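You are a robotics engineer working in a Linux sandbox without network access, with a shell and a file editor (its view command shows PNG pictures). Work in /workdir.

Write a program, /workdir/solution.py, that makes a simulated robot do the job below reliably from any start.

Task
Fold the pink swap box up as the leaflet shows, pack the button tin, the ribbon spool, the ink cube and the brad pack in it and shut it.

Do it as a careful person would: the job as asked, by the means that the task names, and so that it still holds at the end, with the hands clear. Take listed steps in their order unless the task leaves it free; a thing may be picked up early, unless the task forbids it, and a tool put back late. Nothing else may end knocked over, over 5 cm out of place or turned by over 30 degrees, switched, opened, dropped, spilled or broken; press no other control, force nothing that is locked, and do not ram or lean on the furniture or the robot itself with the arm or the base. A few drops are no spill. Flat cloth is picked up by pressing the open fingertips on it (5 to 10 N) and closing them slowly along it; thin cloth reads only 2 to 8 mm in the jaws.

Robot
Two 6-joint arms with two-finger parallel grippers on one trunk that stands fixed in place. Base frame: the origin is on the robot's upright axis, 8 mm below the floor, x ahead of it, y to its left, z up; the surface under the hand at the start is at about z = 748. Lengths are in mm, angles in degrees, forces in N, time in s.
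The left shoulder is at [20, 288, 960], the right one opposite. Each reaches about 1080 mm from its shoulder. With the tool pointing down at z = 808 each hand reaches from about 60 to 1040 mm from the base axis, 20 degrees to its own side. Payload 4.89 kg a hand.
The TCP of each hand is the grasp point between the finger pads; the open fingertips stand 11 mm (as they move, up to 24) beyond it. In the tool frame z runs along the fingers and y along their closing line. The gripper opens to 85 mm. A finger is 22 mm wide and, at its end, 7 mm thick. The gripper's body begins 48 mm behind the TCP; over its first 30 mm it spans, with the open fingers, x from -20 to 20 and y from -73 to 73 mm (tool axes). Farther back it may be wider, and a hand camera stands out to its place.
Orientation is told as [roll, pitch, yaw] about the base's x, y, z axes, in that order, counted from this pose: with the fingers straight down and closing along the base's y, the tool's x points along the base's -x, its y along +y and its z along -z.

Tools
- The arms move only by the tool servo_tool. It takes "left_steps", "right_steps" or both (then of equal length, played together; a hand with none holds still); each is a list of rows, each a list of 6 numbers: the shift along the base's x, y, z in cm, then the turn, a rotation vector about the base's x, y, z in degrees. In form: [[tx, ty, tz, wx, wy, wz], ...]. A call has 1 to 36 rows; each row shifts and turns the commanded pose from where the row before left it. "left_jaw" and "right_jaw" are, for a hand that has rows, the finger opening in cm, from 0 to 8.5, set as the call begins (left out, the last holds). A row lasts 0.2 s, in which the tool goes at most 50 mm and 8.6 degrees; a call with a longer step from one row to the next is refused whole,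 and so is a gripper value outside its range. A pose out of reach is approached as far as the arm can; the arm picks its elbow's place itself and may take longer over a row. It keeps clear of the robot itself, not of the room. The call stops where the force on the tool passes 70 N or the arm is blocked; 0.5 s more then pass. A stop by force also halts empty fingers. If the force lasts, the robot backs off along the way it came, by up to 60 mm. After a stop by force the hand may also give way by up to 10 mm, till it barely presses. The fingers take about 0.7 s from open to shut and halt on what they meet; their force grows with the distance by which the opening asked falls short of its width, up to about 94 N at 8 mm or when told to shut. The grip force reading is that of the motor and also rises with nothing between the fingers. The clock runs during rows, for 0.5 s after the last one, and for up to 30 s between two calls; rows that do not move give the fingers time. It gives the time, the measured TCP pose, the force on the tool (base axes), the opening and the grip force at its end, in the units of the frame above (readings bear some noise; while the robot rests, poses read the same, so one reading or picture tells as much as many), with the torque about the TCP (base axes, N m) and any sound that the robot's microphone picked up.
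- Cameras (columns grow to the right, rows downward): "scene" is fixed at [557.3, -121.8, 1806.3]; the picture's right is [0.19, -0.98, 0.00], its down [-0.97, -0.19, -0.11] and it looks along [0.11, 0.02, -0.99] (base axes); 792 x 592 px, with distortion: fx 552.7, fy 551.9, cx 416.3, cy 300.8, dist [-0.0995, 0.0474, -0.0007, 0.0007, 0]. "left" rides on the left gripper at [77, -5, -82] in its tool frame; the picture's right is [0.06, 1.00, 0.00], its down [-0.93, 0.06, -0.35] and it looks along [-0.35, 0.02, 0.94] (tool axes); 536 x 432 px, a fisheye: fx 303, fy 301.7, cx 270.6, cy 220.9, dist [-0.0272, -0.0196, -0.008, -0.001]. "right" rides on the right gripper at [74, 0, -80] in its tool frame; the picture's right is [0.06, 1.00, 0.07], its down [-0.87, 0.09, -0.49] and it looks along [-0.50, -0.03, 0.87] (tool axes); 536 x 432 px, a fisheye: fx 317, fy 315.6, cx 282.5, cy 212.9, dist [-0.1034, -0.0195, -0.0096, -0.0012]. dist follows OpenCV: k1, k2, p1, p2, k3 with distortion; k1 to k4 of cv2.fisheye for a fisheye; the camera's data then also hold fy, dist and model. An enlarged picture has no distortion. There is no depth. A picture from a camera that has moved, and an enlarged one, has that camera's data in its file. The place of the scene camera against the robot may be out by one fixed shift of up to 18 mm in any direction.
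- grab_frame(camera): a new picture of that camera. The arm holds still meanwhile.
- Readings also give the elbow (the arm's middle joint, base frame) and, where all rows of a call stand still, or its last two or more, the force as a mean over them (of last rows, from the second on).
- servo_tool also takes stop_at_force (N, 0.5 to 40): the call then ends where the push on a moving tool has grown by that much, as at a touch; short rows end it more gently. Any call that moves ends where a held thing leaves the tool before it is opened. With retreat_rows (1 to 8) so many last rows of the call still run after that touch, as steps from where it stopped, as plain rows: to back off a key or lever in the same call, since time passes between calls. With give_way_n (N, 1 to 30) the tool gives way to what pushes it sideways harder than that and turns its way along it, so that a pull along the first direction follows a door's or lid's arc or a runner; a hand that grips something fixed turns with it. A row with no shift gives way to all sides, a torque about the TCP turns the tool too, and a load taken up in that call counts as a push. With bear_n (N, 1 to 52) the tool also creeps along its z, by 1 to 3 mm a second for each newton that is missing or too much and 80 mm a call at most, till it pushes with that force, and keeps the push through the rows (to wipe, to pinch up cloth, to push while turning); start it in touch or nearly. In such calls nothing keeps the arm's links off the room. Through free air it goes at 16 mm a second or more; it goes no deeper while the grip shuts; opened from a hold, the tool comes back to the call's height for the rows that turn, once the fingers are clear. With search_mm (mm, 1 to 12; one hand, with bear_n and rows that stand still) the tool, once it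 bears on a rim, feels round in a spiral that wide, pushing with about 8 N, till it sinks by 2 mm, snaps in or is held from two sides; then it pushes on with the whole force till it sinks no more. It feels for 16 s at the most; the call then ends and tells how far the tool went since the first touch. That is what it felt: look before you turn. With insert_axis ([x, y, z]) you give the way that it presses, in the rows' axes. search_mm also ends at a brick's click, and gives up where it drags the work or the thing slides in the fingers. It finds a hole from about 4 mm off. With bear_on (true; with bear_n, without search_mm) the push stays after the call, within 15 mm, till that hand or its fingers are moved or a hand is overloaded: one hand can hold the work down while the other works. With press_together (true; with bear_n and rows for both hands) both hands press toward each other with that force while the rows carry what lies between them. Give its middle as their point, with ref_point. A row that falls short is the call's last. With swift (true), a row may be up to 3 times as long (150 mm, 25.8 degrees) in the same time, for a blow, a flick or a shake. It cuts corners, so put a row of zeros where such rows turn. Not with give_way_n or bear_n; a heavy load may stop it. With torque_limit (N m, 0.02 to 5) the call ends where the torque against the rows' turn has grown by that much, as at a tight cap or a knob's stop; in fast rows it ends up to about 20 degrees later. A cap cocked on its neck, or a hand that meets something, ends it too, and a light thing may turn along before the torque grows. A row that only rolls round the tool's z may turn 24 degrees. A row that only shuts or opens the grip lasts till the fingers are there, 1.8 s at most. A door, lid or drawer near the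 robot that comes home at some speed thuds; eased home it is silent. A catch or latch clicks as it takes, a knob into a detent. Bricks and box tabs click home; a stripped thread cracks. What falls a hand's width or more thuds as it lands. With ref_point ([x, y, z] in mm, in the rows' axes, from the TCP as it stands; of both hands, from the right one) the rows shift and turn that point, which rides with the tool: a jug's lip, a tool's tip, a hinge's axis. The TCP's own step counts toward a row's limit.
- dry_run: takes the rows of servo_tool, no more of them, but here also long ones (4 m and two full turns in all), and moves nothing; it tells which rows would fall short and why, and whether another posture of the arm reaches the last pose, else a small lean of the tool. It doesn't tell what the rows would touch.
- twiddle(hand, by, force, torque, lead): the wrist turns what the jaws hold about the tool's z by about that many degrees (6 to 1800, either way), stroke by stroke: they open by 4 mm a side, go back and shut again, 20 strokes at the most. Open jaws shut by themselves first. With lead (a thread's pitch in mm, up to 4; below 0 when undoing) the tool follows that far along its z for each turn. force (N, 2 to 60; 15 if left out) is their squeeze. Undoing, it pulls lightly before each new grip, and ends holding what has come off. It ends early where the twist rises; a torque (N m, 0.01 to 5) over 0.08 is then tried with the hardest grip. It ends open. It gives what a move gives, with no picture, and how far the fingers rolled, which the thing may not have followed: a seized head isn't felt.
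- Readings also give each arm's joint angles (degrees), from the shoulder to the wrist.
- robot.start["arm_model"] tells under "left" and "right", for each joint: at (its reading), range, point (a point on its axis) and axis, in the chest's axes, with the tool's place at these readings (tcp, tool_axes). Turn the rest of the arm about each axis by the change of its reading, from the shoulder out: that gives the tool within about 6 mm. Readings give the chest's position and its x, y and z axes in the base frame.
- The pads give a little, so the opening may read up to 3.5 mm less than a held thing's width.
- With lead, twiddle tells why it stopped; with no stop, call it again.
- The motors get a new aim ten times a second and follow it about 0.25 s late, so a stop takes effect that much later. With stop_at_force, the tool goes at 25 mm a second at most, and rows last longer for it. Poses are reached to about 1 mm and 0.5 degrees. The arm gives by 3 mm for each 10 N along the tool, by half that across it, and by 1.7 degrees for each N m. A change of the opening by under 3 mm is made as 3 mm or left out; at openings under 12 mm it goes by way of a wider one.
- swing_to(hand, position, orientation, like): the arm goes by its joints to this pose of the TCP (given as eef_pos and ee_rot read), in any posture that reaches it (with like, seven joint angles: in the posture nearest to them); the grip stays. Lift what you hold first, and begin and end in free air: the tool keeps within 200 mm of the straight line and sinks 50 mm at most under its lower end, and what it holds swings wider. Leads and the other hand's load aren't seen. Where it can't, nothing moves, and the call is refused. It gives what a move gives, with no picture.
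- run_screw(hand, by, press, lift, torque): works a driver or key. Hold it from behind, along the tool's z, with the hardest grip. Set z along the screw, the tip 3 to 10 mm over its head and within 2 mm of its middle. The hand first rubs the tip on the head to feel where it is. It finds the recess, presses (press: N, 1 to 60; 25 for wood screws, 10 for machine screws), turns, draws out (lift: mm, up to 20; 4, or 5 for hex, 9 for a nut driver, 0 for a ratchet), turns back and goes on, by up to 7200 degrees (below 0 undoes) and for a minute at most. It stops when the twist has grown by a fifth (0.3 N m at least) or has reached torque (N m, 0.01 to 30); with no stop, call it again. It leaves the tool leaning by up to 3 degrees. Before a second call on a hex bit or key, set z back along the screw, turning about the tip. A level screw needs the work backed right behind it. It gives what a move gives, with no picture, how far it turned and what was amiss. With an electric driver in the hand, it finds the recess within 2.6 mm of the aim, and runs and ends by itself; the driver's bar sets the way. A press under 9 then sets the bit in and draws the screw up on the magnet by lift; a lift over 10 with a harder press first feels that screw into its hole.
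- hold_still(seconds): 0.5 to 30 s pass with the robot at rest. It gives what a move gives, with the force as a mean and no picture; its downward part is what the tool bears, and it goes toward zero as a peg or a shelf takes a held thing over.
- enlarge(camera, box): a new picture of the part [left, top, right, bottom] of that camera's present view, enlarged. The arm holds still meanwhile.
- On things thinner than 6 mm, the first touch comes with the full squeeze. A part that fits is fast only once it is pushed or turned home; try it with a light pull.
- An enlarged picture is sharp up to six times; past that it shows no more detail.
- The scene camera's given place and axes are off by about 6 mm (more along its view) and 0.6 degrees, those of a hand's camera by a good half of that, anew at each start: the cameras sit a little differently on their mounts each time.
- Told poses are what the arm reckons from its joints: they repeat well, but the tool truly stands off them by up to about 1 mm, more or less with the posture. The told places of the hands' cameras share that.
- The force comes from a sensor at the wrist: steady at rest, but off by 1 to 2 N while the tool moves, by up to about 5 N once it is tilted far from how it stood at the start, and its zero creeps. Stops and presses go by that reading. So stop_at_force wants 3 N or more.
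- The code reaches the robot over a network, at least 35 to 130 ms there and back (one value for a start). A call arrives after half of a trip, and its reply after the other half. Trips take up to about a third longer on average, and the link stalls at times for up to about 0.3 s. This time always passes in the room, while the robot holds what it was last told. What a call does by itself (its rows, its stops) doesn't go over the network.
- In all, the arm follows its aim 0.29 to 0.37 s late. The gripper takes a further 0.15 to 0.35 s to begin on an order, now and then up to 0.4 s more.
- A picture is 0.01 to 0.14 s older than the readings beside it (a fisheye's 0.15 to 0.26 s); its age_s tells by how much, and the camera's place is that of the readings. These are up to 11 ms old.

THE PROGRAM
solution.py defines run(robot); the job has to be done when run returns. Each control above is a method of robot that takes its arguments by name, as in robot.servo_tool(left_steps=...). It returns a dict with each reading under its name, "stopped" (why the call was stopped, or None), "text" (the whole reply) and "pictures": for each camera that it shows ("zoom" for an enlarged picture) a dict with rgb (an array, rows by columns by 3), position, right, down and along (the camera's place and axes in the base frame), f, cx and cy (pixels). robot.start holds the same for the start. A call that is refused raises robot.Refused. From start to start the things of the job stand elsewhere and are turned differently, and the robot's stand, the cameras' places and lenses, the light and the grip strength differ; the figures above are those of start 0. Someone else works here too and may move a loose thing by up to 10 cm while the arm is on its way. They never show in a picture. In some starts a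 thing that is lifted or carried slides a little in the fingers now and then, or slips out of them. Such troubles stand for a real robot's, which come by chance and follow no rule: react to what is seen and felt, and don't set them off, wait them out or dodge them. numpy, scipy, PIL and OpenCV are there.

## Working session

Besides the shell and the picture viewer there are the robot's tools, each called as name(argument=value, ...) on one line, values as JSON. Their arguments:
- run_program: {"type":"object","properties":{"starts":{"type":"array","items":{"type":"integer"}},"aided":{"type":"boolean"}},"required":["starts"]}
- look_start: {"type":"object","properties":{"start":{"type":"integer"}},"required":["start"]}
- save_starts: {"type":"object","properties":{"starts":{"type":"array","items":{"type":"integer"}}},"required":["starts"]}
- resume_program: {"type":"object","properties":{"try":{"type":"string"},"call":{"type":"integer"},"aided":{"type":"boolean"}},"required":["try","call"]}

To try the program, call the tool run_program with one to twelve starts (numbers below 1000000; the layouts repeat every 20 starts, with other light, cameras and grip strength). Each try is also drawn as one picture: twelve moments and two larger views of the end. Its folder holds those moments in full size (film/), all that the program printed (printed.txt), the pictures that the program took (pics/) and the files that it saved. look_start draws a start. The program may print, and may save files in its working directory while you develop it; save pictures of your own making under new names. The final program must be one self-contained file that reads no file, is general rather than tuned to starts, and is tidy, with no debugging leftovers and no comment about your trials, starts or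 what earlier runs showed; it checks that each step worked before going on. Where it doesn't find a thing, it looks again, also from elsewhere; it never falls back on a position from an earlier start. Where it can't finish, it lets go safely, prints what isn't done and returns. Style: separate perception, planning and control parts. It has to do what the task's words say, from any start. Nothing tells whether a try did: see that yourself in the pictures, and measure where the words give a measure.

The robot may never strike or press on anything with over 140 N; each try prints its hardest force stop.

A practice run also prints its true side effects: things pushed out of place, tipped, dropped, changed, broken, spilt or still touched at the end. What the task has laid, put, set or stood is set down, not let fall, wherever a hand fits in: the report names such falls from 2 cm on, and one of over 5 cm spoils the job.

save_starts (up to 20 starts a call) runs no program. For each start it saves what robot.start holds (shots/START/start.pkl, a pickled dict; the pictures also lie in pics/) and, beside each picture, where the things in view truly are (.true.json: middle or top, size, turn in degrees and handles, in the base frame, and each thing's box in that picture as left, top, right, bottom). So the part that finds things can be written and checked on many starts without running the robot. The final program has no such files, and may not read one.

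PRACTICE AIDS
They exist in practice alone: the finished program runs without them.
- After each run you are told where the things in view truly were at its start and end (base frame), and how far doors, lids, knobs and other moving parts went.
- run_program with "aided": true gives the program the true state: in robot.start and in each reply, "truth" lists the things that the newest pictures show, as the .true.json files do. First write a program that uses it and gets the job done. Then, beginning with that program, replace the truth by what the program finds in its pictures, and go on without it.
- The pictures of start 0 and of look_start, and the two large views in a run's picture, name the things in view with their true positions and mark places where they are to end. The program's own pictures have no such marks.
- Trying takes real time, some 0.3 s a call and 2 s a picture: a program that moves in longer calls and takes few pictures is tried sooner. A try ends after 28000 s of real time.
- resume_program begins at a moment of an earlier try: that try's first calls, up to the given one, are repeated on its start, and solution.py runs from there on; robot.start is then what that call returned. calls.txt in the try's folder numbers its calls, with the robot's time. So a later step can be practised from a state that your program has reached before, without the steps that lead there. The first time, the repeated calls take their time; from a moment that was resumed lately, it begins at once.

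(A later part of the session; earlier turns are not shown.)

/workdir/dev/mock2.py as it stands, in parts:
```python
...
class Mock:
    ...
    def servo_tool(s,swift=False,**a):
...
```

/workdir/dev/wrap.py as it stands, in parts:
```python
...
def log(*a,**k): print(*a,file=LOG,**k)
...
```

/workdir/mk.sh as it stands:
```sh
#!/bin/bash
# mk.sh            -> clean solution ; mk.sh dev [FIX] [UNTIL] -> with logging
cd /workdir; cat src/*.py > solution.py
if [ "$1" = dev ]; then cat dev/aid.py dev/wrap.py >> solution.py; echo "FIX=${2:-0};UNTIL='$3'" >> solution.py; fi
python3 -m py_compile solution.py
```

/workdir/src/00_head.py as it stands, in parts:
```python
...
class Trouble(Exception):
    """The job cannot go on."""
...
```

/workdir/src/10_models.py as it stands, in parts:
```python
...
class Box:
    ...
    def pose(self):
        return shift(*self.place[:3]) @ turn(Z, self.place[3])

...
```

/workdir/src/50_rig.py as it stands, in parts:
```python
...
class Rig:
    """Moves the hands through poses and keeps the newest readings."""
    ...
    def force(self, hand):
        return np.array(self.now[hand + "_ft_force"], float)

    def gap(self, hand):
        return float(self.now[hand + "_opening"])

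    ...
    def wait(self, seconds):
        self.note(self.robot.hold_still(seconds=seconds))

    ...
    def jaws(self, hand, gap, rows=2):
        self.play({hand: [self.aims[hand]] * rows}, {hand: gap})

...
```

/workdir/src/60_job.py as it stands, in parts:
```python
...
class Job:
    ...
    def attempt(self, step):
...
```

```bash
cd /workdir && cat dev/wrap.py; cat rs.sh; ls runs/079_start82; grep -n "SUPPLIES = " -A12 src/10_models.py; grep -h "pack brad" runs/07[1-9]*/log.txt | sed 's/.*lower False//' | cut -c1-200
```

```text
LOG=open('log.txt','w',buffering=1);_run=run;STATE={'truth':{},'n':0}
def log(*a,**k): print(*a,file=LOG,**k)
def dump(kind,views,**k):
    STATE['n']+=1
    vs=[dict(camera=v.camera,picture=dict(v.picture,rgb=cv2.imencode('.png',v.picture['rgb'])[1]),balls=v.balls,pink=STATE['job'].bench.eyes.colours[v.camera].copy()) for v in views]
    pickle.dump(dict(views=vs,mounts={c:m.copy() for c,m in views[0].mounts.items()},truth=dict(STATE['truth']),**k),open('%03d_%s.pkl'%(STATE['n'],kind),'wb'))
class Spy:
    def __init__(s,r): s.r=r;s.start=r.start;s.Refused=r.Refused;s.calls=0
    def __getattr__(s,n):
        def f(**a):
            r=getattr(s.r,n)(**a);s.calls+=1
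            if n in('servo_tool','hold_still'): STATE['truth']={}
            STATE['truth'].update({t['name']:t for t in r.get('truth',[])})
            if r.get('stopped') and not 'stop_at_force' in a or 'out of reach' in r['text']: log('\n  STOP@%d'%s.calls,r['stopped'],[l for l in r['text'].splitlines() if 'reach' in l])
            return r
        return f
def fshow(b,t=None):
    old=STATE.get('folds',{});STATE['folds']=dict(b.folds);err={n:v-t.seen[n] for n,v in b.folds.items() if t and n in t.seen and abs(v-t.seen[n])>3.5}
    return ' '.join('%s=%.0f'%(SHORT[n],v)+('(%+.0f)'%err[n] if n in err else '') for n,v in b.folds.items() if abs(v-old.get(n,0))>1.5 or n in err)
def tbox(b): return true_box(list(STATE['truth'].values()),None,b) if STATE['truth'] else None
_track=track_box
def track_box(box,views,scans=(),settled=()):
    dump('look',views,place=box.place,folds=box.folds,scans=scans,settled=settled);f=_track(box,views,scans,settled);t=tbox(box)
    log('\n  L%d'%STATE['n'],f and ('moved %s'%(f.place-box.place).round()[[0,1,3]] if abs(f.place-box.place).max()>4 else '')+(' err %s'%wrap(f.place-t.place) if t and abs(wrap(f.place-t.place)).max()>2 else ''),f and '%.2f'%agreement(f,views),f and fshow(f,t))
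    if FIX and t and (not f or max([abs(f.folds[n]-v) for n,v in t.seen.items() if n not in FRONT[1:]]+[0])>4):
        log('  FIX');f=(f or t).folded(t.seen)
    return f
_find=find_item
def find_item(view,name,centre,half):
    dump('item',[view],name=name,centre=centre,half=half);i=_find(view,name,centre,half);t=STATE['truth'].get(name)
    log(' I%d'%STATE['n'],name[:3],i and (np.r_[(i.place-t['centre'])[:2],(i.yaw-t['yaw']+45)%90-45][:3-SUPPLIES[name].round] if t else i.place[:2]),end='');return i
def spy(cls,name,after):
    f=getattr(cls,name)
    def g(s,*a,**k):
        try: r=f(s,*a,**k)
        except Blocked as e: after(s,'!',*a);raise
        after(s,r,*a);return r
    setattr(cls,name,g)
spy(Rig,'feel',lambda s,r,h,way,un,p:log(' feel %.1fmm %.1fN'%(r@way if not isinstance(r,str) else 0,(un-s.force(h))@way),end=''))
spy(Rig,'tow',lambda s,r,h,w,f:log(' tow %.1fmm %.0fN grip %.0fN'%((s.aims[h]-w[-1])[2,3],s.force(h)[2],s.now[h+'_grasp_force']),end=''))
spy(Rig,'press',lambda s,r,h,p,d:log(' press %s %.0fN'%(h[0],s.force(h)[2]),end=''))
spy(Rig,'lower',lambda s,r,h,p,f:log(' lower',r,'%.1fmm'%(s.pose(h)-p)[2,3],end=''))
spy(Rig,'holding',lambda s,r,h:log(' g%.1f/%.0fN'%(s.gap(h),s.now[h+'_grasp_force']),end=''))
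_agr=agreement
def agreement(*a): STATE['agr']=_agr(*a);return STATE['agr']
spy(Bench,'glance',lambda s,r,h:log(' gl',r if isinstance(r,str) else '%.1f'%np.linalg.norm((r@s.box.pose-s.box.pose)[:2,3]),'%.2f'%STATE['agr'],end=''))
spy(Planner,'roomier',lambda s,r,*a:len(a)>1 and r.any() and log(' room',r[:2],end=''))
spy(Planner,'spin',lambda s,r,n,b,h,p:log(' spin',h[0],SHORT[n],'%.0f'%r[0],r[2],r[1][:2] if r[1].any() else '',end=''))
def _follow(s,r,h,route,*n):
    t=tbox(STATE['job'].box);log(' %s:%s'%(h[0],'+'.join(n)),(STATE['job'].box.pose[:3,:3].T@s.force(h)).round().astype(int),show(t,'fw wt iw' if 'rock' in route else 'bw l f lbe rbe').split(']')[1] if t and n and 'put' not in route else '',s.heard[STATE.get('h',0):].replace('heard',''),end='');STATE['h']=len(s.heard)
spy(Rig,'follow',_follow)
_f2=Rig.follow
def _split(s,h,route,*n):
    for part in ([n[:2],n[2:3],n[3:]] if 'swing' in n else [n]): _f2(s,h,route,*part)
Rig.follow=_split
def _wait(s,r,t):
    b=STATE['job'].box;t=tbox(b);log(' dwell',*['%.0fN'%np.linalg.norm(s.force(h)) for h in HANDS],*['%s=%.0f'%(SHORT[n],v) for n,v in (t.seen if t else {}).items() if abs(v-b.folds[n])>3],end='')
spy(Rig,'wait',_wait)
_attempt=Job.attempt
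def attempt(s,step):
    STATE['job']=s
    def st(k):
        nm=getattr(step,'func',step).__name__;log('\n#',nm,*getattr(step,'args',()),k or '','t=%.0f c%d'%(s.rig.now['t'],s.rig.robot.calls),s.rig.heard[STATE.get('h',0):],end='');STATE['h']=len(s.rig.heard)
        if not k:
            e=s.bench.eyes;pickle.dump(dict(place=s.box.place,folds=s.box.folds,settled=s.bench.settled,sides=s.sides,leaflet=s.bench.leaflet,items=[tuple(i) for i in s.bench.items.values()],mounts=e.mounts,pinks=e.colours,first={c:dict(v.picture,rgb=v.picture['rgb'].shape) for c,v in e.first.items()},poses=e.first_poses,outlines=s.planner.outlines,ground=s.planner.ground,step=STATE.setdefault('step',0)),open('state_%d.pkl'%s.rig.robot.calls,'wb'));STATE['step']+=1
        if nm==UNTIL: raise Trouble('enough')
        try: return step(k)
        except Blocked as e: log(' BLOCKED',e);raise
    return _attempt(s,st)
Job.attempt=attempt
def run(robot):
    t=time.time()
    try: _run(Spy(robot))
    except Exception:
        import traceback;print(traceback.format_exc()[-900:])
    log('\nreal',time.time()-t)
#!/bin/bash
# rs.sh statefile FIX < main
cd /workdir; ./mk.sh dev ${2:-0}; echo "SAVED='$(base64 -w0 runs/$1.pkl)'" >> solution.py; cat dev/res.py - >> solution.py; python3 -m py_compile solution.py
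001_item.pkl
002_item.pkl
003_item.pkl
004_item.pkl
005_look.pkl
006_look.pkl
007_look.pkl
008_look.pkl
009_look.pkl
010_look.pkl
011_look.pkl
012_look.pkl
013_look.pkl
014_look.pkl
015_look.pkl
016_look.pkl
017_look.pkl
018_look.pkl
019_look.pkl
020_look.pkl
021_look.pkl
022_item.pkl
023_item.pkl
024_item.pkl
025_item.pkl
026_item.pkl
027_item.pkl
028_item.pkl
029_item.pkl
030_look.pkl
031_look.pkl
calls.txt
film
film.png
log.txt
pics
printed.txt
solution.py
state_0.pkl
state_113.pkl
state_127.pkl
state_141.pkl
state_159.pkl
state_181.pkl
state_199.pkl
state_22.pkl
state_258.pkl
state_274.pkl
state_291.pkl
state_309.pkl
state_328.pkl
state_40.pkl
state_59.pkl
state_72.pkl
state_86.pkl
state_99.pkl
 -0.0mm g35.2/0N g32.8/3N g32.5/26N gl 0.8 0.84 g32.5/25N lower True 5.6mm r:leave [ 0  1 -1]   I32 bra [1.5 0.5 0.6]
 0.3mm g35.2/0N g33.9/6N g33.6/19N gl 0.6 0.92 g33.6/19N lower True 4.3mm r:leave [0 1 2]   I30 bra [1.7 0.3 0.3]
 0.6mm g35.9/0N g32.1/0N g31.3/11N gl 0.8 0.80 g31.3/11N lower True 5.6mm r:leave [0 0 0]   I41 bra [1.2 1.5 1. ]
 -0.1mm g36.1/0N g35.7/6N g35.3/15N gl 0.4 0.70 g35.3/16N lower True 5.2mm r:leave [ 0  0 -1]   I31 bra [1.5 0.2 0. ]
 1.0mm g35.9/0N g32.7/2N g32.4/12N gl 0.1 0.89 g32.4/13N lower True 6.2mm r:leave [ 0 -1 -1]   I38 bra [-0.1 -2.   0.4]
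 0.2mm g36.0/0N g32.8/0N g32.0/20N gl 0.2 0.84 g32.0/19N lower True 5.7mm r:leave [0 0 0]   I34 bra [ 1.5  1.2 -0.6]
 19.2mm r:leave [0 0 0]   I36 bra [ 1.4  1.  -0. ]
 0.4mm g35.3/0N g33.3/3N g32.7/21N
 -0.0mm g36.0/0N g33.3/1N g32.7/26N gl 1.2 0.91 g32.7/26N lower True 12.4mm r:leave [0 1 0]   I40 bra [ 2.8  1.6 -0.5]
 0.0mm g35.2/0N g34.0/7N g33.6/26N gl 1.1 0.77 g33.6/26N lower True 5.4mm r:leave [ 0 -1  0]   I42 bra [-0.1 -2.5  0.4]
 -0.0mm g36.7/3N g36.3/13N gl 0.4 0.79 g35.9/12N lower True 8.9mm r:leave [ 0 -1 -1]   I34 bra [ 2.2  1.7 -0.7]
 0.9mm g36.5/2N g36.0/29N gl 0.2 0.86 g36.0/29N lower True 5.8mm r:leave [0 0 0]   I32 bra [1.2 0.3 1. ]
 -0.1mm g35.3/0N g34.4/8N g34.1/28N gl 1.4 0.82 g34.1/29N lower True 5.6mm r:leave [0 0 0]   I29 bra [ 3.8  1.5 -0.8]
 -0.0mm g36.0/0N g32.4/1N g32.0/11N gl 0.7 0.84 g32.0/10N lower True 4.6mm r:leave [ 0  0 -1]   I37 bra [ 2.  -0.8 -0.3]
 0.1mm g35.6/2N g34.8/15N gl 0.3 0.84 g34.8/16N lower True 5.5mm r:leave [ 0  1 -1]   I34 bra [ 1.1 -0.2 -0.9]
 -0.1mm g36.0/0N g32.8/3N g32.3/18N gl 0.2 0.86 g32.3/19N lower True 5.0mm r:leave [ 0 -1 -1]   I30 bra [-0.  -2.4 -0.7]
 0.5mm g35.2/0N g33.1/5N g32.9/39N gl 0.5 0.85 g32.9/39N lower True 6.0mm r:leave [0 0 1]   I29 bra [1.4 1.4 0.6]
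 -0.2mm g36.0/3N g35.5/18N gl 0.5 0.71 g35.5/18N lower True 5.6mm l:leave [1 0 1]   I30 bra [ 1.3  1.4 -1. ]
 -0.7mm g36.4/4N g35.6/31N gl 1.3 0.75 g35.6/31N lower True 12.0mm r:leave [ 0  0 -1]   I30 bra [ 2.8 -3.5 -0.3]
 -0.1mm g36.0/0N g35.1/5N g34.8/12N gl 0.8 0.79 g34.8/12N lower True 12.8mm r:leave [ 0  0 -1]   I13 bra [1.6 1.8 2. ]
 -0.4mm g35.2/0N g33.1/5N g32.9/24N gl 0.3 0.85 g32.9/25N lower True 5.0mm r:leave [0 0 0]   I30 bra [ 0.3  1.3 -0.2]
 0.3mm g36.0/0N
 0.3mm g35.1/0N g32.5/0N g31.3/7N g30.7/27N gl 0.6 0.87 g30.7/27N lower True 5.8mm r:leave [0 1 0]   I35 bra [ 2.8 -1.3  0.1]
 -0.2mm g36.5/4N g35.7/26N gl 0.5 0.92 g35.7/26N lower True 5.1mm r:leave [ 0  0 -1]   I29 bra [ 1.4  1.3 -1. ]
 0.3mm g35.1/0N g32.5/0N g31.9/18N gl 1.7 0.88 g31.9/18N lower True 8.2mm r:leave [0 1 1]   I31 bra [-0.4 -0.4 -0.1]
 -0.0mm g35.3/0N g32.3/0N g29.0/0N g26.4/0N g23.1/0N BLOCKED the fingers closed on nothing
 0.3mm g35.3/0N g32.7/2N g32.7/12N gl 0.6 0.79 g32.7/12N lower True 5.4mm r:leave [ 0  0 -1]   I34 bra [ 2.9  1.5 -0.4]
 0.5mm g36.0/0N g34.3/13N g34.0/40N gl 0.2 0.73 g34.0/40N lower True 6.2mm r:leave [0 0 0]   I29 bra [1.5 0.6 0.3]
 0.9mm g36.0/0N g34.8/8N gl 0.1 0.85 g34.8/8N lower True 13.0mm r:leave [ 0  0 -1]   I31 bra [2.  0.1 1. ]
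 0.9mm g35.2/0N g32.8/2N g31.6/22N gl 0.3 0.93 g31.6/22N lower True 6.2mm r:leave [0 0 0]   I32 bra [ 1.5 -0.9 -0.3]
```

```bash
cd /workdir && cat dev/res.py; grep -n "Supply\|SUPPLIES" -A6 src/10_models.py src/22_seethings.py | head -60; ./rs.sh 079_start82/state_309 <<'E'
def main(job):
    _n=Rig.note
    def note(s,r):
        _n(s,r);t=[x for x in r.get('truth',[]) if x['name']=='brad pack']
        log('\n c%d'%s.robot.calls,'gap %.1f gf %.1f'%(s.gap('right'),r['right_grasp_force']),s.force('right'),'z %.1f'%s.pose('right')[2,3],[l for l in r['text'].splitlines() if 'heard' in l or 'stopped' in l],t)
    Rig.note=note
    job.attempt(job.todo[0][1])
E
```

```text
import base64
def resume(robot):
    S=pickle.loads(base64.b64decode(SAVED));patch_start(robot)
    robot.start['pictures']={c:dict(p,rgb=np.zeros(p['rgb'],'uint8')) for c,p in S['first'].items()}
    job=STATE['job']=Job(Spy(robot));b=job.bench;e=b.eyes;STATE['step']=S['step']
    e.mounts.update(S['mounts']);e.colours={c:p if p.ndim==2 else np.array([p,p-PINKWARD/12]) for c,p in S['pinks'].items()};e.first_poses=S['poses'];b.box=Box(*S['place']).folded(S['folds']);b.leaflet=S['leaflet'];b.items={i[0]:Item(*i) for i in S['items']}
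    b.board=S['outlines'][-1][0];job.planner.furnish(b.box,b.leaflet,b.board,S['ground']);job.unsure=[];b.settled=S.get('settled',set(TRAY) if S['step']>10 else set());job.sides=S.get('sides',SIDES)
    job.todo=list(job.steps())[S['step']:];return job
def verbose(keys):
    def after(s,r,*a):
        b=STATE['job'].box;t=tbox(b);log('\n   c%d'%s.robot.calls,*['%s%s F%s g%.0f/%.0f'%(h[0],carry(inverse(b.pose)@s.pose(h),(0,0,fingertip(s.gap(h)))).round().astype(int),(b.pose[:3,:3].T@s.force(h)).round().astype(int),s.gap(h),s.now[h+'_grasp_force']) for h in a[0]],t and show(t,keys).split(']')[1],s.heard,end='')
    spy(Rig,'play',after)
def run(robot):
    try: main(resume(robot))
    except Exception:
        import traceback;log(traceback.format_exc()[-700:])
src/22_seethings.py:11:SUPPLIES = {
src/22_seethings.py-12-    "button tin": Kind([(-0.27, -0.14)], 0.65, True, 46.0, 46.0),
src/22_seethings.py-13-    "ribbon spool": Kind([(0.50, -0.22)], 0.25, True, 42.0, 42.0),
src/22_seethings.py-14-    "ink cube": Kind([(0.14, 0.62), (-0.08, 0.32)], 0.5, False, 34.5, 34.5),
src/22_seethings.py-15-    "brad pack": Kind([(-0.80, -0.45), (-0.62, -0.32)], 0.5, False, 34.0, 52.0),
src/22_seethings.py-16-}
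src/22_seethings.py-17-OTHER_TINTS = (0.0, 0.0), (0.22, 0.04), (-0.14, -0.27), (-0.15, -0.45), (0.05, -0.35)
--
src/22_seethings.py:25:    groups = [kind.tints for kind in SUPPLIES.values()] + [OTHER_TINTS]
src/22_seethings.py-26-    nearest = np.argmin([distance(known) for known in groups], axis=0)
src/22_seethings.py:27:    return {name: nearest == index for index, name in enumerate(SUPPLIES)}
src/22_seethings.py-28-
src/22_seethings.py-29-
src/22_seethings.py-30-def roundness(rgb, diameter, cell):
src/22_seethings.py-31-    """How well edges on all sides of each cell make up a circle of about this size."""
src/22_seethings.py-32-    dx, dy = np.gradient(blur(np.log(rgb + 6), 1.0 / cell), cell, axis=(0, 1))
src/22_seethings.py-33-    power = (dx * dx + dy * dy).sum(axis=-1) + 0.04 ** 2
--
src/22_seethings.py:48:    kind, cell = SUPPLIES[name], 1.0 if half < 200 else 1.5
src/22_seethings.py-49-    rise = ITEM_HEIGHT * Z * (1.0 if kind.round else 0.5)
src/22_seethings.py-50-    grid = level_grid(centre + rise, half + 30, cell)
src/22_seethings.py-51-    coloured = colour_masks(blur(view.sample(view.chroma, grid), 1.0) - view.pink)[name]
src/22_seethings.py-52-    seen = view.shows(grid) & (grid[..., 0] > STAND_FRONT)
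src/22_seethings.py-53-    seen = ndimage.minimum_filter(seen, int(kind.length / cell), mode="constant")
src/22_seethings.py-54-    share = ndimage.uniform_filter(coloured.astype(np.float32), int(0.75 * kind.width / cell)) * seen
--
src/22_seethings.py:68:    kind = SUPPLIES[item.name]
src/22_seethings.py-69-    square = along_outline([(1, 1, 0), (-1, 1, 0), (-1, -1, 0), (1, -1, 0)], 0.3)
src/22_seethings.py-70-    rim = (circle(1.0) if kind.round else square) * (kind.length / 2, kind.width / 2, 0)
src/22_seethings.py-71-    return carry(shift(*item.place) @ turn(Z, item.yaw), rim + ITEM_HEIGHT * Z)
src/22_seethings.py-72-
src/22_seethings.py-73-
src/22_seethings.py-74-def hull(points):
```

resume_program(try="079_start82", call=309, aided=true)

```text
start 82: the program ran to its end; ended at 604 s after 18 calls; force stops 0; side effects: swap brads broken; picture: runs/080_start82/film.png
truly, at the start (base frame, mm): pink swap box middle [619.0, 73.0, 750.0], turned -22.0 degrees; button tin middle [644.0, -370.0, 765.0], turned 70.0 degrees; pink swap box inside top [620.0, 75.0, 752.0], turned -22.0 degrees; ribbon spool middle [596.0, -256.0, 764.0], turned -110.0 degrees; ink cube middle [679.0, -313.0, 765.0], turned 156.0 degrees; brad pack middle [579.0, -330.0, 764.0], turned -95.0 degrees; pink swap box left side middle [511.0, 117.0, 750.0], turned to 0.0 degrees (shut 90.0, open 0.0); pink swap box left back ear middle [551.0, 215.0, 750.0], turned to 0.0 degrees (shut 90.0, open 0.0); supplies board middle [641.0, -311.0, 752.0], turned 66.0 degrees; pink swap box back wall middle [659.0, 172.0, 750.0], turned to -0.0 degrees (shut 90.0, open 0.0); pink swap box left front ear middle [470.0, 18.0, 750.0], turned to -0.0 degrees (shut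 90.0, open 0.0); pink swap box front wall middle [579.0, -26.0, 750.0], turned to -0.0 degrees (shut 90.0, open 0.0); pink swap box left lid wing middle [601.0, 309.0, 750.0], turned to 0.0 degrees (shut 90.0, open 0.0); pink swap box wall top middle [568.0, -52.0, 750.0], turned to -0.0 degrees (shut 90.0, open 0.0); pink swap box lid middle [698.0, 266.0, 750.0], turned to 0.0 degrees (shut 90.0, open 0.0); pink swap box right side middle [727.0, 29.0, 750.0], turned to 0.0 degrees (shut 90.0, open 0.0)
truly, at the end (base frame, mm): pink swap box middle [628.0, 74.0, 750.0], turned -40.0 degrees; button tin middle [588.0, 72.0, 762.0], turned 91.0 degrees; pink swap box inside top [629.0, 75.0, 752.0], turned -40.0 degrees; ribbon spool middle [628.0, 123.0, 761.0], turned -120.0 degrees; ink cube middle [635.0, 28.0, 762.0], turned 140.0 degrees; brad pack middle [678.0, 80.0, 760.0], turned -130.0 degrees; pink swap box wall top middle [578.0, 14.0, 800.0], turned to 88.8 degrees (shut 90.0, open 0.0); pink swap box inner wall middle [580.0, 17.0, 776.0], turned to 90.4 degrees (shut 90.0, open 0.0); pink swap box front wall middle [576.0, 11.0, 775.0], turned to 89.4 degrees (shut 90.0, open 0.0); pink swap box right side middle [698.0, 16.0, 775.0], turned to 91.3 degrees (shut 90.0, open 0.0); pink swap box left side middle [558.0, 132.0, 775.0], turned to 90.3 degrees (shut 90.0, open 0.0); pink swap box right back ear middle [727.0, 95.0, 775.0], turned to 87.6 degrees (shut 90.0, open 0.0); pink swap box left back ear middle [630.0, 175.0, 775.0], turned to 88.0 degrees (shut 90.0, open 0.0); pink swap box back wall middle [696.0, 155.0, 757.0], turned to 16.6 degrees (shut 90.0, open 0.0); pink swap box right lid wing middle [810.0, 159.0, 828.0], turned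 to 94.9 degrees (shut 90.0, open 0.0); pink swap box left lid wing middle [680.0, 267.0, 828.0], turned to 99.4 degrees (shut 90.0, open 0.0)
truly, parts that move: pink swap box left side turns from 90 (shut) to 0 (open) degrees: 0 at the start, 0 to 158.3 on the way, 90.3 at the end; pink swap box left back ear turns from 90 (shut) to 0 (open) degrees: 0 at the start, -70.4 to 150.7 on the way, 88 at the end; pink swap box back wall turns from 90 (shut) to 0 (open) degrees: -0 at the start, -0.4 to 84.3 on the way, 16.6 at the end; pink swap box left front ear turns from 90 (shut) to 0 (open) degrees: -0 at the start, -70.4 to 148.3 on the way, 89.6 at the end; pink swap box front wall turns from 90 (shut) to 0 (open) degrees: -0 at the start, -0 to 90.5 on the way, 89.4 at the end; pink swap box left lid wing turns from 90 (shut) to 0 (open) degrees: 0 at the start, 0 to 169.8 on the way, 99.4 at the end; pink swap box wall top turns from 90 (shut) to 0 (open) degrees: -0 at the start, -0 to 98.7 on the way, 88.8 at the end; pink swap box lid turns from 90 (shut) to 0 (open) degrees: 0 at the start, 0 to 56.7 on the way, 21.5 at the end
```

```bash
cd /workdir && cut -c1-700 runs/080_start82/log.txt
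```

```text
# pack brad pack  t=576 c0 
 c1 gap 84.8 gf 0.2 [-0.8 -0.1  0.9] z 973.6 [] [{'name': 'brad pack', 'centre': [579.0, -329.0, 764.0], 'size': [52.0, 34.0, 17.0], 'yaw': -95.0, 'tilt': 0, 'foot_top_z': [755.0, 772.0]}]

 c2 gap 84.8 gf 0.0 [-0.3  0.   0.3] z 877.9 [] [{'name': 'brad pack', 'centre': [579.0, -329.0, 764.0], 'size': [52.0, 34.0, 17.0], 'yaw': -95.0, 'tilt': 0, 'foot_top_z': [755.0, 772.0]}]
 I1 bra [-0.6  1.6 -0.5]
 c4 gap 52.0 gf 0.1 [-0.3 -0.1  0.2] z 811.1 [] [{'name': 'brad pack', 'centre': [579.0, -329.0, 764.0], 'size': [52.0, 34.0, 17.0], 'yaw': -95.0, 'tilt': 0, 'foot_top_z': [755.0, 772.0]}]

 c5 gap 52.0 gf 0.1 [-1.  -0.4  0.1] z 781.9 [] [{'name': 'brad pack', 'centre': [579.0, -329.0, 764.0], 'size': [52.0, 34.0, 17.0], 'yaw': -95.0, 'tilt': 0, 'foot_top_z': [755.0, 772.0]}]
 lower False 0.6mm
 c6 gap 36.0 gf 0.2 [-0.6 -0.5  0.5] z 781.9 [] [{'name': 'brad pack', 'centre': [579.0, -329.0, 764.0], 'size': [52.0, 34.0, 17.0], 'yaw': -95.0, 'tilt': 0, 'foot_top_z': [755.0, 772.0]}]
 g36.0/0N
 c7 gap 31.2 gf 68.7 [-1.5 -0.4  4. ] z 782.2 [] [{'name': 'brad pack', 'centre': [579.0, -329.0, 764.0], 'size': [52.0, 34.0, 17.0], 'yaw': -95.0, 'tilt': 0, 'foot_top_z': [755.0, 772.0]}]
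 g31.2/69N
 c8 gap 30.0 gf 0.4 [-0.8 -0.4  0. ] z 781.4 ['heard: crack'] [{'name': 'brad pack', 'centre': [579.0, -329.0, 764.0], 'size': [52.0, 34.0, 17.0], 'yaw': -96.0, 'tilt': 0, 'foot_top_z': [755.0, 772.0]}]
 g30.0/0N
 c9 gap 29.2 gf 24.2 [-0.8 -0.7  0.7] z 781.6 [] [{'name': 'brad pack', 'centre': [579.0, -329.0, 764.0], 'size': [52.0, 34.0, 17.0], 'yaw': -96.0, 'tilt': 0, 'foot_top_z': [755.0, 773.0]}]
 g29.2/24N
 c10 gap 29.2 gf 24.3 [-0.9 -0.6 -0.5] z 836.6 [] [{'name': 'brad pack', 'centre': [678.0, 80.0, 817.0], 'size': [52.0, 34.0, 17.0], 'yaw': -130.0, 'tilt': 1, 'foot_top_z': [808.0, 826.0]}]
 gl 0.4 0.83 g29.2/24N
 c13 gap 29.2 gf 24.6 [-0.3  0.1  0.4] z 792.4 [] [{'name': 'brad pack', 'centre': [678.0, 80.0, 773.0], 'size': [52.0, 34.0, 17.0], 'yaw': -130.0, 'tilt': 2, 'foot_top_z': [763.0, 782.0]}]

 c14 gap 29.2 gf 24.1 [-0.3 -0.7  1. ] z 780.3 ["stopped in row 1 (right hand): the force on the tool changed by as much as was asked; the commanded pose now lies on the row's line, as far along as the tool got"] [{'name': 'brad pack', 'centre': [678.0, 80.0, 761.0], 'size': [52.0, 34.0, 17.0], 'yaw': -130.0, 'tilt': 1, 'foot_top_z': [752.0, 770.0]}]
 lower True 7.0mm
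 c15 gap 37.2 gf 0.1 [-0.2 -0.5  0.4] z 780.3 [] [{'name': 'brad pack', 'centre': [678.0, 80.0, 760.0], 'size': [52.0, 34.0, 17.0], 'yaw': -130.0, 'tilt': 0, 'foot_top_z': [752.0, 769.0]}]

 c16 gap 37.2 gf 0.1 [-0.6 -0.2 -0.2] z 842.4 [] [{'name': 'brad pack', 'centre': [678.0, 80.0, 760.0], 'size': [52.0, 34.0, 17.0], 'yaw': -130.0, 'tilt': 0, 'foot_top_z': [752.0, 769.0]}]

 c17 gap 84.8 gf 0.1 [-0.1 -0.1  0.1] z 974.7 [] [{'name': 'brad pack', 'centre': [678.0, 80.0, 760.0], 'size': [52.0, 34.0, 17.0], 'yaw': -130.0, 'tilt': 0, 'foot_top_z': [752.0, 769.0]}]
 r:leave [0 0 0]  : crack I2 bra [2.5 0.5 0.2]
```

```bash
cd /workdir && ./rs.sh 079_start82/state_291 <<'E'
def main(job):
    def grip(s,h,width):
        for rows in (3,1):
          log('\nrows',rows)
          for g in np.arange(33.0,26.9,-0.3):
            s.jaws(h,40,1);s.jaws(h,g+3.1,1);t=s.now['t']
            r=s.robot.servo_tool(right_steps=[[0]*6]*rows,right_jaw=g/10);s.note(r)
            a='%.1f/%.0f dt%.1f'%(s.gap(h),r[h+'_grasp_force'],r['t']-t);st=r['stopped']
            s.wait(0.5);log(' %.1f: %s -> %.1f/%.0f'%(g,a,s.gap(h),s.now[h+'_grasp_force']),st or '',s.heard)
        s.jaws(h,50,1)
        raise Trouble('x')
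    Rig.grip=grip
    job.attempt(job.todo[0][1])
E
```

```text
(no output)
```

resume_program(try="079_start82", call=291, aided=true)

```text
start 82: the program ran to its end; ended at 758 s after 174 calls; force stops 0; side effects: the hand isn't clear of swap ink; picture: runs/081_start82/film.png
truly, at the start (base frame, mm): pink swap box middle [619.0, 73.0, 750.0], turned -22.0 degrees; button tin middle [644.0, -370.0, 765.0], turned 70.0 degrees; pink swap box inside top [620.0, 75.0, 752.0], turned -22.0 degrees; ribbon spool middle [596.0, -256.0, 764.0], turned -110.0 degrees; ink cube middle [679.0, -313.0, 765.0], turned 156.0 degrees; brad pack middle [579.0, -330.0, 764.0], turned -95.0 degrees; pink swap box left side middle [511.0, 117.0, 750.0], turned to 0.0 degrees (shut 90.0, open 0.0); pink swap box left back ear middle [551.0, 215.0, 750.0], turned to 0.0 degrees (shut 90.0, open 0.0); supplies board middle [641.0, -311.0, 752.0], turned 66.0 degrees; pink swap box back wall middle [659.0, 172.0, 750.0], turned to -0.0 degrees (shut 90.0, open 0.0); pink swap box left front ear middle [470.0, 18.0, 750.0], turned to -0.0 degrees (shut 90.0, open 0.0); pink swap box front wall middle [579.0, -26.0, 750.0], turned to -0.0 degrees (shut 90.0, open 0.0); pink swap box left lid wing middle [601.0, 309.0, 750.0], turned to 0.0 degrees (shut 90.0, open 0.0); pink swap box wall top middle [568.0, -52.0, 750.0], turned to -0.0 degrees (shut 90.0, open 0.0); pink swap box lid middle [698.0, 266.0, 750.0], turned to 0.0 degrees (shut 90.0, open 0.0); pink swap box right side middle [727.0, 29.0, 750.0], turned to 0.0 degrees (shut 90.0, open 0.0)
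truly, at the end (base frame, mm): pink swap box middle [628.0, 74.0, 750.0], turned -40.0 degrees; button tin middle [588.0, 71.0, 762.0], turned 91.0 degrees; pink swap box inside top [629.0, 75.0, 752.0], turned -40.0 degrees; ribbon spool middle [628.0, 123.0, 761.0], turned -120.0 degrees; ink cube middle [679.0, -313.0, 765.0], turned 156.0 degrees; brad pack middle [579.0, -329.0, 764.0], turned -95.0 degrees; supplies board middle [640.0, -310.0, 752.0], turned 66.0 degrees; pink swap box right front ear middle [625.0, -26.0, 775.0], turned to 89.6 degrees (shut 90.0, open 0.0); pink swap box right side middle [698.0, 15.0, 775.0], turned to 91.3 degrees (shut 90.0, open 0.0); pink swap box front wall middle [575.0, 11.0, 775.0], turned to 89.4 degrees (shut 90.0, open 0.0); pink swap box wall top middle [578.0, 13.0, 800.0], turned to 88.8 degrees (shut 90.0, open 0.0); pink swap box inner wall middle [580.0, 16.0, 776.0], turned to 90.4 degrees (shut 90.0, open 0.0); pink swap box left front ear middle [530.0, 53.0, 775.0], turned to 89.6 degrees (shut 90.0, open 0.0); pink swap box left lid wing middle [680.0, 267.0, 828.0], turned to 99.4 degrees (shut 90.0, open 0.0); pink swap box right back ear middle [727.0, 94.0, 775.0], turned to 87.6 degrees (shut 90.0, open 0.0); pink swap box left side middle [558.0, 132.0, 775.0], turned to 90.3 degrees (shut 90.0, open 0.0)
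truly, parts that move: pink swap box left side turns from 90 (shut) to 0 (open) degrees: 0 at the start, 0 to 158.3 on the way, 90.3 at the end; pink swap box left back ear turns from 90 (shut) to 0 (open) degrees: 0 at the start, -70.4 to 150.7 on the way, 88 at the end; pink swap box back wall turns from 90 (shut) to 0 (open) degrees: -0 at the start, -0.4 to 84.3 on the way, 16.6 at the end; pink swap box left front ear turns from 90 (shut) to 0 (open) degrees: -0 at the start, -70.4 to 148.3 on the way, 89.6 at the end; pink swap box front wall turns from 90 (shut) to 0 (open) degrees: -0 at the start, -0 to 90.5 on the way, 89.4 at the end; pink swap box left lid wing turns from 90 (shut) to 0 (open) degrees: 0 at the start, 0 to 169.8 on the way, 99.4 at the end; pink swap box wall top turns from 90 (shut) to 0 (open) degrees: -0 at the start, -0 to 98.7 on the way, 88.8 at the end; pink swap box lid turns from 90 (shut) to 0 (open) degrees: 0 at the start, 0 to 56.7 on the way, 21.5 at the end
```

```bash
cd /workdir && cut -c1-200 runs/081_start82/log.txt | head -50
```

```text
# pack ink cube  t=550 c0  I1 ink [1.  3.7 0. ] lower False 0.2mm
rows 3
 dwell 2N 1N 33.0: 33.6/0 dt1.2 -> 33.2/0  
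 dwell 1N 1N 32.7: 32.4/0 dt1.2 -> 32.4/0  
 dwell 1N 1N 32.4: 32.0/0 dt1.2 -> 32.0/0  
 dwell 1N 1N 32.1: 32.0/0 dt1.2 -> 32.4/0  
 dwell 1N 1N 31.8: 32.4/0 dt1.2 -> 32.4/0  
 dwell 1N 1N 31.5: 31.6/2 dt1.2 -> 31.6/2  
 dwell 1N 1N 31.2: 31.6/0 dt1.2 -> 31.6/1  
 dwell 1N 1N 30.9: 31.6/1 dt1.2 -> 31.6/1  
 dwell 2N 1N 30.6: 31.6/7 dt1.3 -> 31.6/6  
 dwell 1N 1N 30.3: 31.6/9 dt1.3 -> 31.6/10  
 dwell 1N 1N 30.0: 31.6/25 dt1.2 -> 31.6/25  
 dwell 1N 1N 29.7: 31.6/12 dt1.2 -> 31.6/12  
 dwell 1N 1N 29.4: 31.6/18 dt1.2 -> 31.6/18  
 dwell 1N 1N 29.1: 31.6/18 dt1.2 -> 31.6/18  
 dwell 1N 1N 28.8: 31.6/19 dt1.2 -> 31.6/19  
 dwell 1N 1N 28.5: 31.6/24 dt1.2 -> 31.6/25  
 dwell 1N 1N 28.2: 31.6/31 dt1.2 -> 31.6/31  
 dwell 1N 1N 27.9: 31.6/33 dt1.6 -> 31.6/32  
 dwell 1N 1N 27.6: 31.6/32 dt1.6 -> 31.6/32  
 dwell 1N 1N 27.3: 31.6/41 dt1.6 -> 31.6/41  
 dwell 1N 1N 27.0: 31.6/36 dt1.2 -> 31.6/36  

rows 1
 dwell 1N 1N 33.0: 32.4/0 dt1.4 -> 32.8/0  
 dwell 1N 1N 32.7: 32.8/0 dt1.4 -> 32.4/0  
 dwell 1N 1N 32.4: 32.4/0 dt1.4 -> 32.4/0  
 dwell 1N 1N 32.1: 32.4/0 dt1.4 -> 32.4/0  
 dwell 1N 1N 31.8: 31.6/0 dt1.4 -> 31.6/0  
 dwell 1N 1N 31.5: 31.6/0 dt1.4 -> 32.0/0  
 dwell 1N 1N 31.2: 31.6/4 dt1.4 -> 31.6/4  
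 dwell 1N 1N 30.9: 31.6/1 dt1.4 -> 31.6/2  
 dwell 1N 1N 30.6: 31.6/7 dt1.4 -> 31.6/6  
 dwell 1N 1N 30.3: 31.6/10 dt1.4 -> 31.6/9  
 dwell 1N 0N 30.0: 31.6/24 dt1.4 -> 31.6/24  
 dwell 1N 1N 29.7: 31.6/12 dt1.4 -> 31.6/12  
 dwell 1N 1N 29.4: 31.6/18 dt1.4 -> 31.6/17  
 dwell 1N 1N 29.1: 31.6/19 dt1.4 -> 31.6/19  
 dwell 1N 1N 28.8: 31.6/19 dt1.4 -> 31.6/20  
 dwell 1N 1N 28.5: 31.6/23 dt1.4 -> 31.6/23  
 dwell 1N 1N 28.2: 31.6/31 dt1.4 -> 31.6/31  
 dwell 1N 0N 27.9: 31.6/29 dt1.4 -> 31.6/29  
 dwell 1N 1N 27.6: 31.6/32 dt1.3 -> 31.6/32  
 dwell 1N 1N 27.3: 31.6/40 dt1.3 -> 31.6/40  
 dwell 1N 0N 27.0: 31.6/42 dt1.3 -> 31.6/42  
Traceback (most recent call last):
  File "solution.py", line 2414, in run
    try: main(resume(robot))
```

```bash
cd /workdir && ./rs.sh 079_start82/state_309 <<'E'
def main(job):
    def grip(s,h,width):
        for g in [33.6,33.3,33.0,*np.arange(31.7,24,-0.4)]:
            s.jaws(h,42,1);s.jaws(h,max(g+3.1,35.5),1);t=s.now['t']
            r=s.robot.servo_tool(right_steps=[[0]*6]*3,right_jaw=g/10);s.note(r)
            a='%.1f/%.0f dt%.1f'%(s.gap(h),r[h+'_grasp_force'],r['t']-t);st=r['stopped']
            s.wait(2);log(' %.1f: %s -> %.1f/%.0f'%(g,a,s.gap(h),s.now[h+'_grasp_force']),st or '',s.heard)
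            if s.heard: break
        s.jaws(h,50,1)
        raise Trouble('x')
    Rig.grip=grip
    job.attempt(job.todo[0][1])
E
```

```text
(no output)
```

resume_program(try="079_start82", call=309, aided=true)

```text
start 82: the program ran to its end; ended at 722 s after 90 calls; force stops 0; side effects: swap brads broken; the hand isn't clear of swap brads; picture: runs/082_start82/film.png
truly, at the start (base frame, mm): pink swap box middle [619.0, 73.0, 750.0], turned -22.0 degrees; button tin middle [644.0, -370.0, 765.0], turned 70.0 degrees; pink swap box inside top [620.0, 75.0, 752.0], turned -22.0 degrees; ribbon spool middle [596.0, -256.0, 764.0], turned -110.0 degrees; ink cube middle [679.0, -313.0, 765.0], turned 156.0 degrees; brad pack middle [579.0, -330.0, 764.0], turned -95.0 degrees; pink swap box left side middle [511.0, 117.0, 750.0], turned to 0.0 degrees (shut 90.0, open 0.0); pink swap box left back ear middle [551.0, 215.0, 750.0], turned to 0.0 degrees (shut 90.0, open 0.0); supplies board middle [641.0, -311.0, 752.0], turned 66.0 degrees; pink swap box back wall middle [659.0, 172.0, 750.0], turned to -0.0 degrees (shut 90.0, open 0.0); pink swap box left front ear middle [470.0, 18.0, 750.0], turned to -0.0 degrees (shut 90.0, open 0.0); pink swap box front wall middle [579.0, -26.0, 750.0], turned to -0.0 degrees (shut 90.0, open 0.0); pink swap box left lid wing middle [601.0, 309.0, 750.0], turned to 0.0 degrees (shut 90.0, open 0.0); pink swap box wall top middle [568.0, -52.0, 750.0], turned to -0.0 degrees (shut 90.0, open 0.0); pink swap box lid middle [698.0, 266.0, 750.0], turned to 0.0 degrees (shut 90.0, open 0.0); pink swap box right side middle [727.0, 29.0, 750.0], turned to 0.0 degrees (shut 90.0, open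 0.0)
truly, at the end (base frame, mm): pink swap box middle [628.0, 74.0, 750.0], turned -40.0 degrees; button tin middle [588.0, 72.0, 762.0], turned 91.0 degrees; pink swap box inside top [629.0, 75.0, 752.0], turned -40.0 degrees; ribbon spool middle [628.0, 123.0, 761.0], turned -120.0 degrees; ink cube middle [635.0, 28.0, 762.0], turned 140.0 degrees; brad pack middle [579.0, -329.0, 764.0], turned -96.0 degrees; supplies board middle [641.0, -310.0, 752.0], turned 66.0 degrees; pink swap box front wall middle [576.0, 11.0, 775.0], turned to 89.4 degrees (shut 90.0, open 0.0); pink swap box wall top middle [578.0, 14.0, 800.0], turned to 88.8 degrees (shut 90.0, open 0.0); pink swap box inner wall middle [580.0, 16.0, 776.0], turned to 90.4 degrees (shut 90.0, open 0.0); pink swap box right side middle [698.0, 16.0, 775.0], turned to 91.3 degrees (shut 90.0, open 0.0); pink swap box left lid wing middle [680.0, 267.0, 828.0], turned to 99.4 degrees (shut 90.0, open 0.0); pink swap box left side middle [558.0, 132.0, 775.0], turned to 90.3 degrees (shut 90.0, open 0.0); pink swap box right back ear middle [727.0, 95.0, 775.0], turned to 87.6 degrees (shut 90.0, open 0.0)
truly, parts that move: pink swap box left side turns from 90 (shut) to 0 (open) degrees: 0 at the start, 0 to 90.3 on the way, 90.3 at the end; pink swap box left back ear turns from 90 (shut) to 0 (open) degrees: 0 at the start, 0 to 88 on the way, 88 at the end; pink swap box back wall turns from 90 (shut) to 0 (open) degrees: -0 at the start, -0 to 16.6 on the way, 16.6 at the end; pink swap box left front ear turns from 90 (shut) to 0 (open) degrees: -0 at the start, -0 to -0 on the way, -0 at the end; pink swap box front wall turns from 90 (shut) to 0 (open) degrees: -0 at the start, -0 to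 89.4 on the way, 89.4 at the end; pink swap box left lid wing turns from 90 (shut) to 0 (open) degrees: 0 at the start, 0 to 99.4 on the way, 99.4 at the end; pink swap box wall top turns from 90 (shut) to 0 (open) degrees: -0 at the start, -0 to 88.8 on the way, 88.8 at the end; pink swap box lid turns from 90 (shut) to 0 (open) degrees: 0 at the start, 0 to 0 on the way, 0 at the end
```

```bash
cd /workdir && cut -c1-200 runs/082_start82/log.txt | head -30
```

```text
# pack brad pack  t=576 c0  I1 bra [-0.1  0.5 -0.4] lower False 0.7mm dwell 1N 1N 33.6: 34.0/2 dt1.3 -> 34.0/2  
 dwell 2N 0N 33.3: 34.0/1 dt1.3 -> 34.0/1  
 dwell 1N 1N 33.0: 34.0/5 dt1.3 -> 34.0/5  
 dwell 1N 1N 31.7: 33.6/13 dt1.3 -> 33.6/13  
 dwell 1N 1N 31.3: 33.6/18 dt1.4 -> 33.6/18  
 dwell 1N 1N 30.9: 33.6/19 dt1.6 -> 33.6/18  
 dwell 1N 1N 30.5: 33.6/18 dt1.6 -> 33.6/19  
 dwell 1N 1N 30.1: 33.6/26 dt1.6 -> 33.6/26  
 dwell 2N 1N 29.7: 33.6/28 dt1.6 -> 33.6/28  
 dwell 1N 1N 29.3: 33.2/34 dt1.6 -> 33.2/34  
 dwell 1N 0N 28.9: 32.8/35 dt1.6 -> 32.8/35  
 dwell 1N 3N 28.5: 32.8/34 dt1.8 -> 32.8/34  
 dwell 2N 1N 28.1: 32.8/35 dt1.8 -> 32.8/35  
 dwell 2N 0N 27.7: 32.4/36 dt1.9 -> 32.4/35  
 dwell 1N 4N 27.3: 32.0/39 dt1.9 -> 32.0/39  
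 dwell 1N 0N 26.9: 31.2/41 dt1.6 -> 31.2/41  
 dwell 1N 0N 26.5: 31.2/38 dt1.6 -> 31.2/38  
 dwell 1N 3N 26.1: 31.2/42 dt1.8 -> 31.2/43  
 dwell 1N 0N 25.7: 30.8/43 dt1.8 -> 30.8/43  
 dwell 1N 0N 25.3: 30.8/43 dt1.6 -> 30.8/44  
 dwell 1N 0N 24.9: 29.6/47 dt1.8 -> 29.6/47  heard: crack
Traceback (most recent call last):
  File "solution.py", line 2414, in run
    try: main(resume(robot))
         ~~~~^^^^^^^^^^^^^^^
  File "solution.py", line 2428, in main
    job.attempt(job.todo[0][1])
    ~~~~~~~~~~~^^^^^^^^^^^^^^^^
  File "solution.py", line 2391, in attempt
```

```bash
cd /workdir && python3 - <<'E'
import re,glob
W={'button tin':46,'ribbon spool':42,'ink cube':34.5,'brad pack':34}
for d in sorted(glob.glob('runs/07[1-9]*/log.txt')):
    t=open(d).read();g=re.findall(r'grip (\d+)N',t);out=[]
    for s in t.split('\n#')[1:]:
        m=re.match(r' pack (\w+ \w+)',s)
        if not m or 'lower False' not in s: continue
        part=s.split('lower False')[1].split(' gl ')[0]
        for k,(a,f) in enumerate(re.findall(r'g([\d.]+)/(\d+)N',part)):
            sf=float(a)-(W[m[1]]+1.5-3.1*k)
            if int(f)>0: out.append((sf,int(f),m[1][:2]))
    if out: print(d[5:16],g,' '.join('%.1f:%d%s'%o for o in sorted(out)))
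E
```

```text
071_start26 [] 0.4:3br 0.6:2in 1.2:1bu 1.7:4ri 3.2:26br 3.7:30in 4.3:28bu 4.8:29ri
071_start42 [] 1.5:6br 1.9:16in 3.0:17ri 3.3:19bu 4.3:19br
071_start43 [] 0.4:1bu 1.0:6ri 2.0:11br 2.9:27in 3.5:30bu 4.1:40ri
071_start50 [] 1.3:2bu 1.8:27ri 2.1:18in 3.3:6br 4.4:15bu 6.0:15br
071_start51 [] 0.0:1bu 0.3:2br 2.9:20ri 3.1:12br 3.1:20bu 3.6:19in
071_start52 [] -0.3:1ri 1.7:35bu 1.8:20in 2.0:20bu 2.7:20br 2.8:22ri
071_start53 [] 0.2:2br 1.2:4bu 1.8:24in 2.4:22ri 3.0:25br 4.3:29bu
071_start54 [] 0.9:1br 0.9:3br 1.2:7ri 2.3:19bu 2.7:22in 3.4:21br 3.4:26br 4.3:34ri
071_start55 [] 1.1:3in 1.2:3ri 1.2:51bu 1.6:5bu 1.6:7br 1.6:36bu 1.6:52bu 1.6:52bu 3.9:26ri 4.2:28in 4.3:26br 4.7:28bu
074_start41 [] 0.5:2ri 0.9:2bu 1.2:3br 1.8:17in 3.6:16ri 3.9:13br 4.0:15bu 4.9:18in
074_start44 [] 0.4:1ri 0.6:2bu 1.0:2br 2.2:17in 3.0:24ri 3.4:24bu 3.6:29br
074_start47 [] 1.5:5bu 1.5:52ri 2.0:8br 3.1:16in 4.6:24bu 4.6:26ri 4.8:28br
074_start49 [] 0.0:1br 0.9:3ri 2.3:18bu 2.7:11br 3.0:19in 4.0:17ri
074_start56 [] 0.1:1bu 0.1:2br 1.6:8ri 1.9:20in 2.4:15br 3.2:28bu 4.7:39ri 5.0:42in
074_start59 [] 0.4:3br 0.5:2bu 0.7:3in 2.9:19ri 3.0:18br 3.6:15bu 3.8:23in
074_start60 [] 0.7:5br 0.9:4bu 0.9:4ri 1.8:26in 3.6:39br 4.0:38bu 4.0:38ri 4.9:55in
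074_start65 [] 1.6:6bu 2.8:19ri 3.1:23in 3.9:26bu
074_start77 [] 0.5:3br 1.2:4bu 2.3:17in 2.7:16ri 3.1:18br 4.3:19bu
074_start78 [] 0.8:7ri 0.9:4br 1.6:6bu 3.2:31br 3.8:44in 3.9:45ri 4.3:44bu
078_start48 ['17'] 0.8:1in 1.9:4ri 2.7:5br 3.3:18bu 3.9:20in 5.0:19ri 5.5:12br
079_start80 ['80'] 0.7:5br 0.8:1bu 0.9:2ri 1.7:22in 3.6:24br 3.9:31bu 4.0:32ri 4.8:48in
079_start82 ['90'] 0.0:1ri 0.1:1bu 1.8:24in 3.0:23br 3.1:20ri 3.2:21bu 4.9:45in
079_start83 ['50'] 1.0:4ri 2.0:7br 3.0:16in 3.4:17bu 4.1:22ri 4.5:27br
079_start84 ['61'] 0.7:2bu 1.0:4br 2.1:18in 2.7:21ri 3.3:26br 3.8:26bu 5.2:38in
079_start85 ['88'] 1.1:2bu 2.6:18br 2.7:20ri 3.0:23in 3.9:26bu
079_start86 ['34'] 0.3:2br 1.1:1bu 1.1:2in 1.7:5ri 3.4:12br 4.2:17in 4.2:18bu 4.8:18ri
079_start87 ['92'] 0.7:5ri 1.5:8bu 1.9:13br 3.1:20in 3.8:32ri 4.6:33bu 4.7:40br
079_start88 ['33'] 0.8:1in 2.0:18ri 2.4:8br 3.4:17bu 3.9:16in 5.1:22ri
079_start89 ['84'] 0.4:2br 0.9:6ri 2.3:22br 2.3:13bu 3.0:30in 4.0:29ri
```

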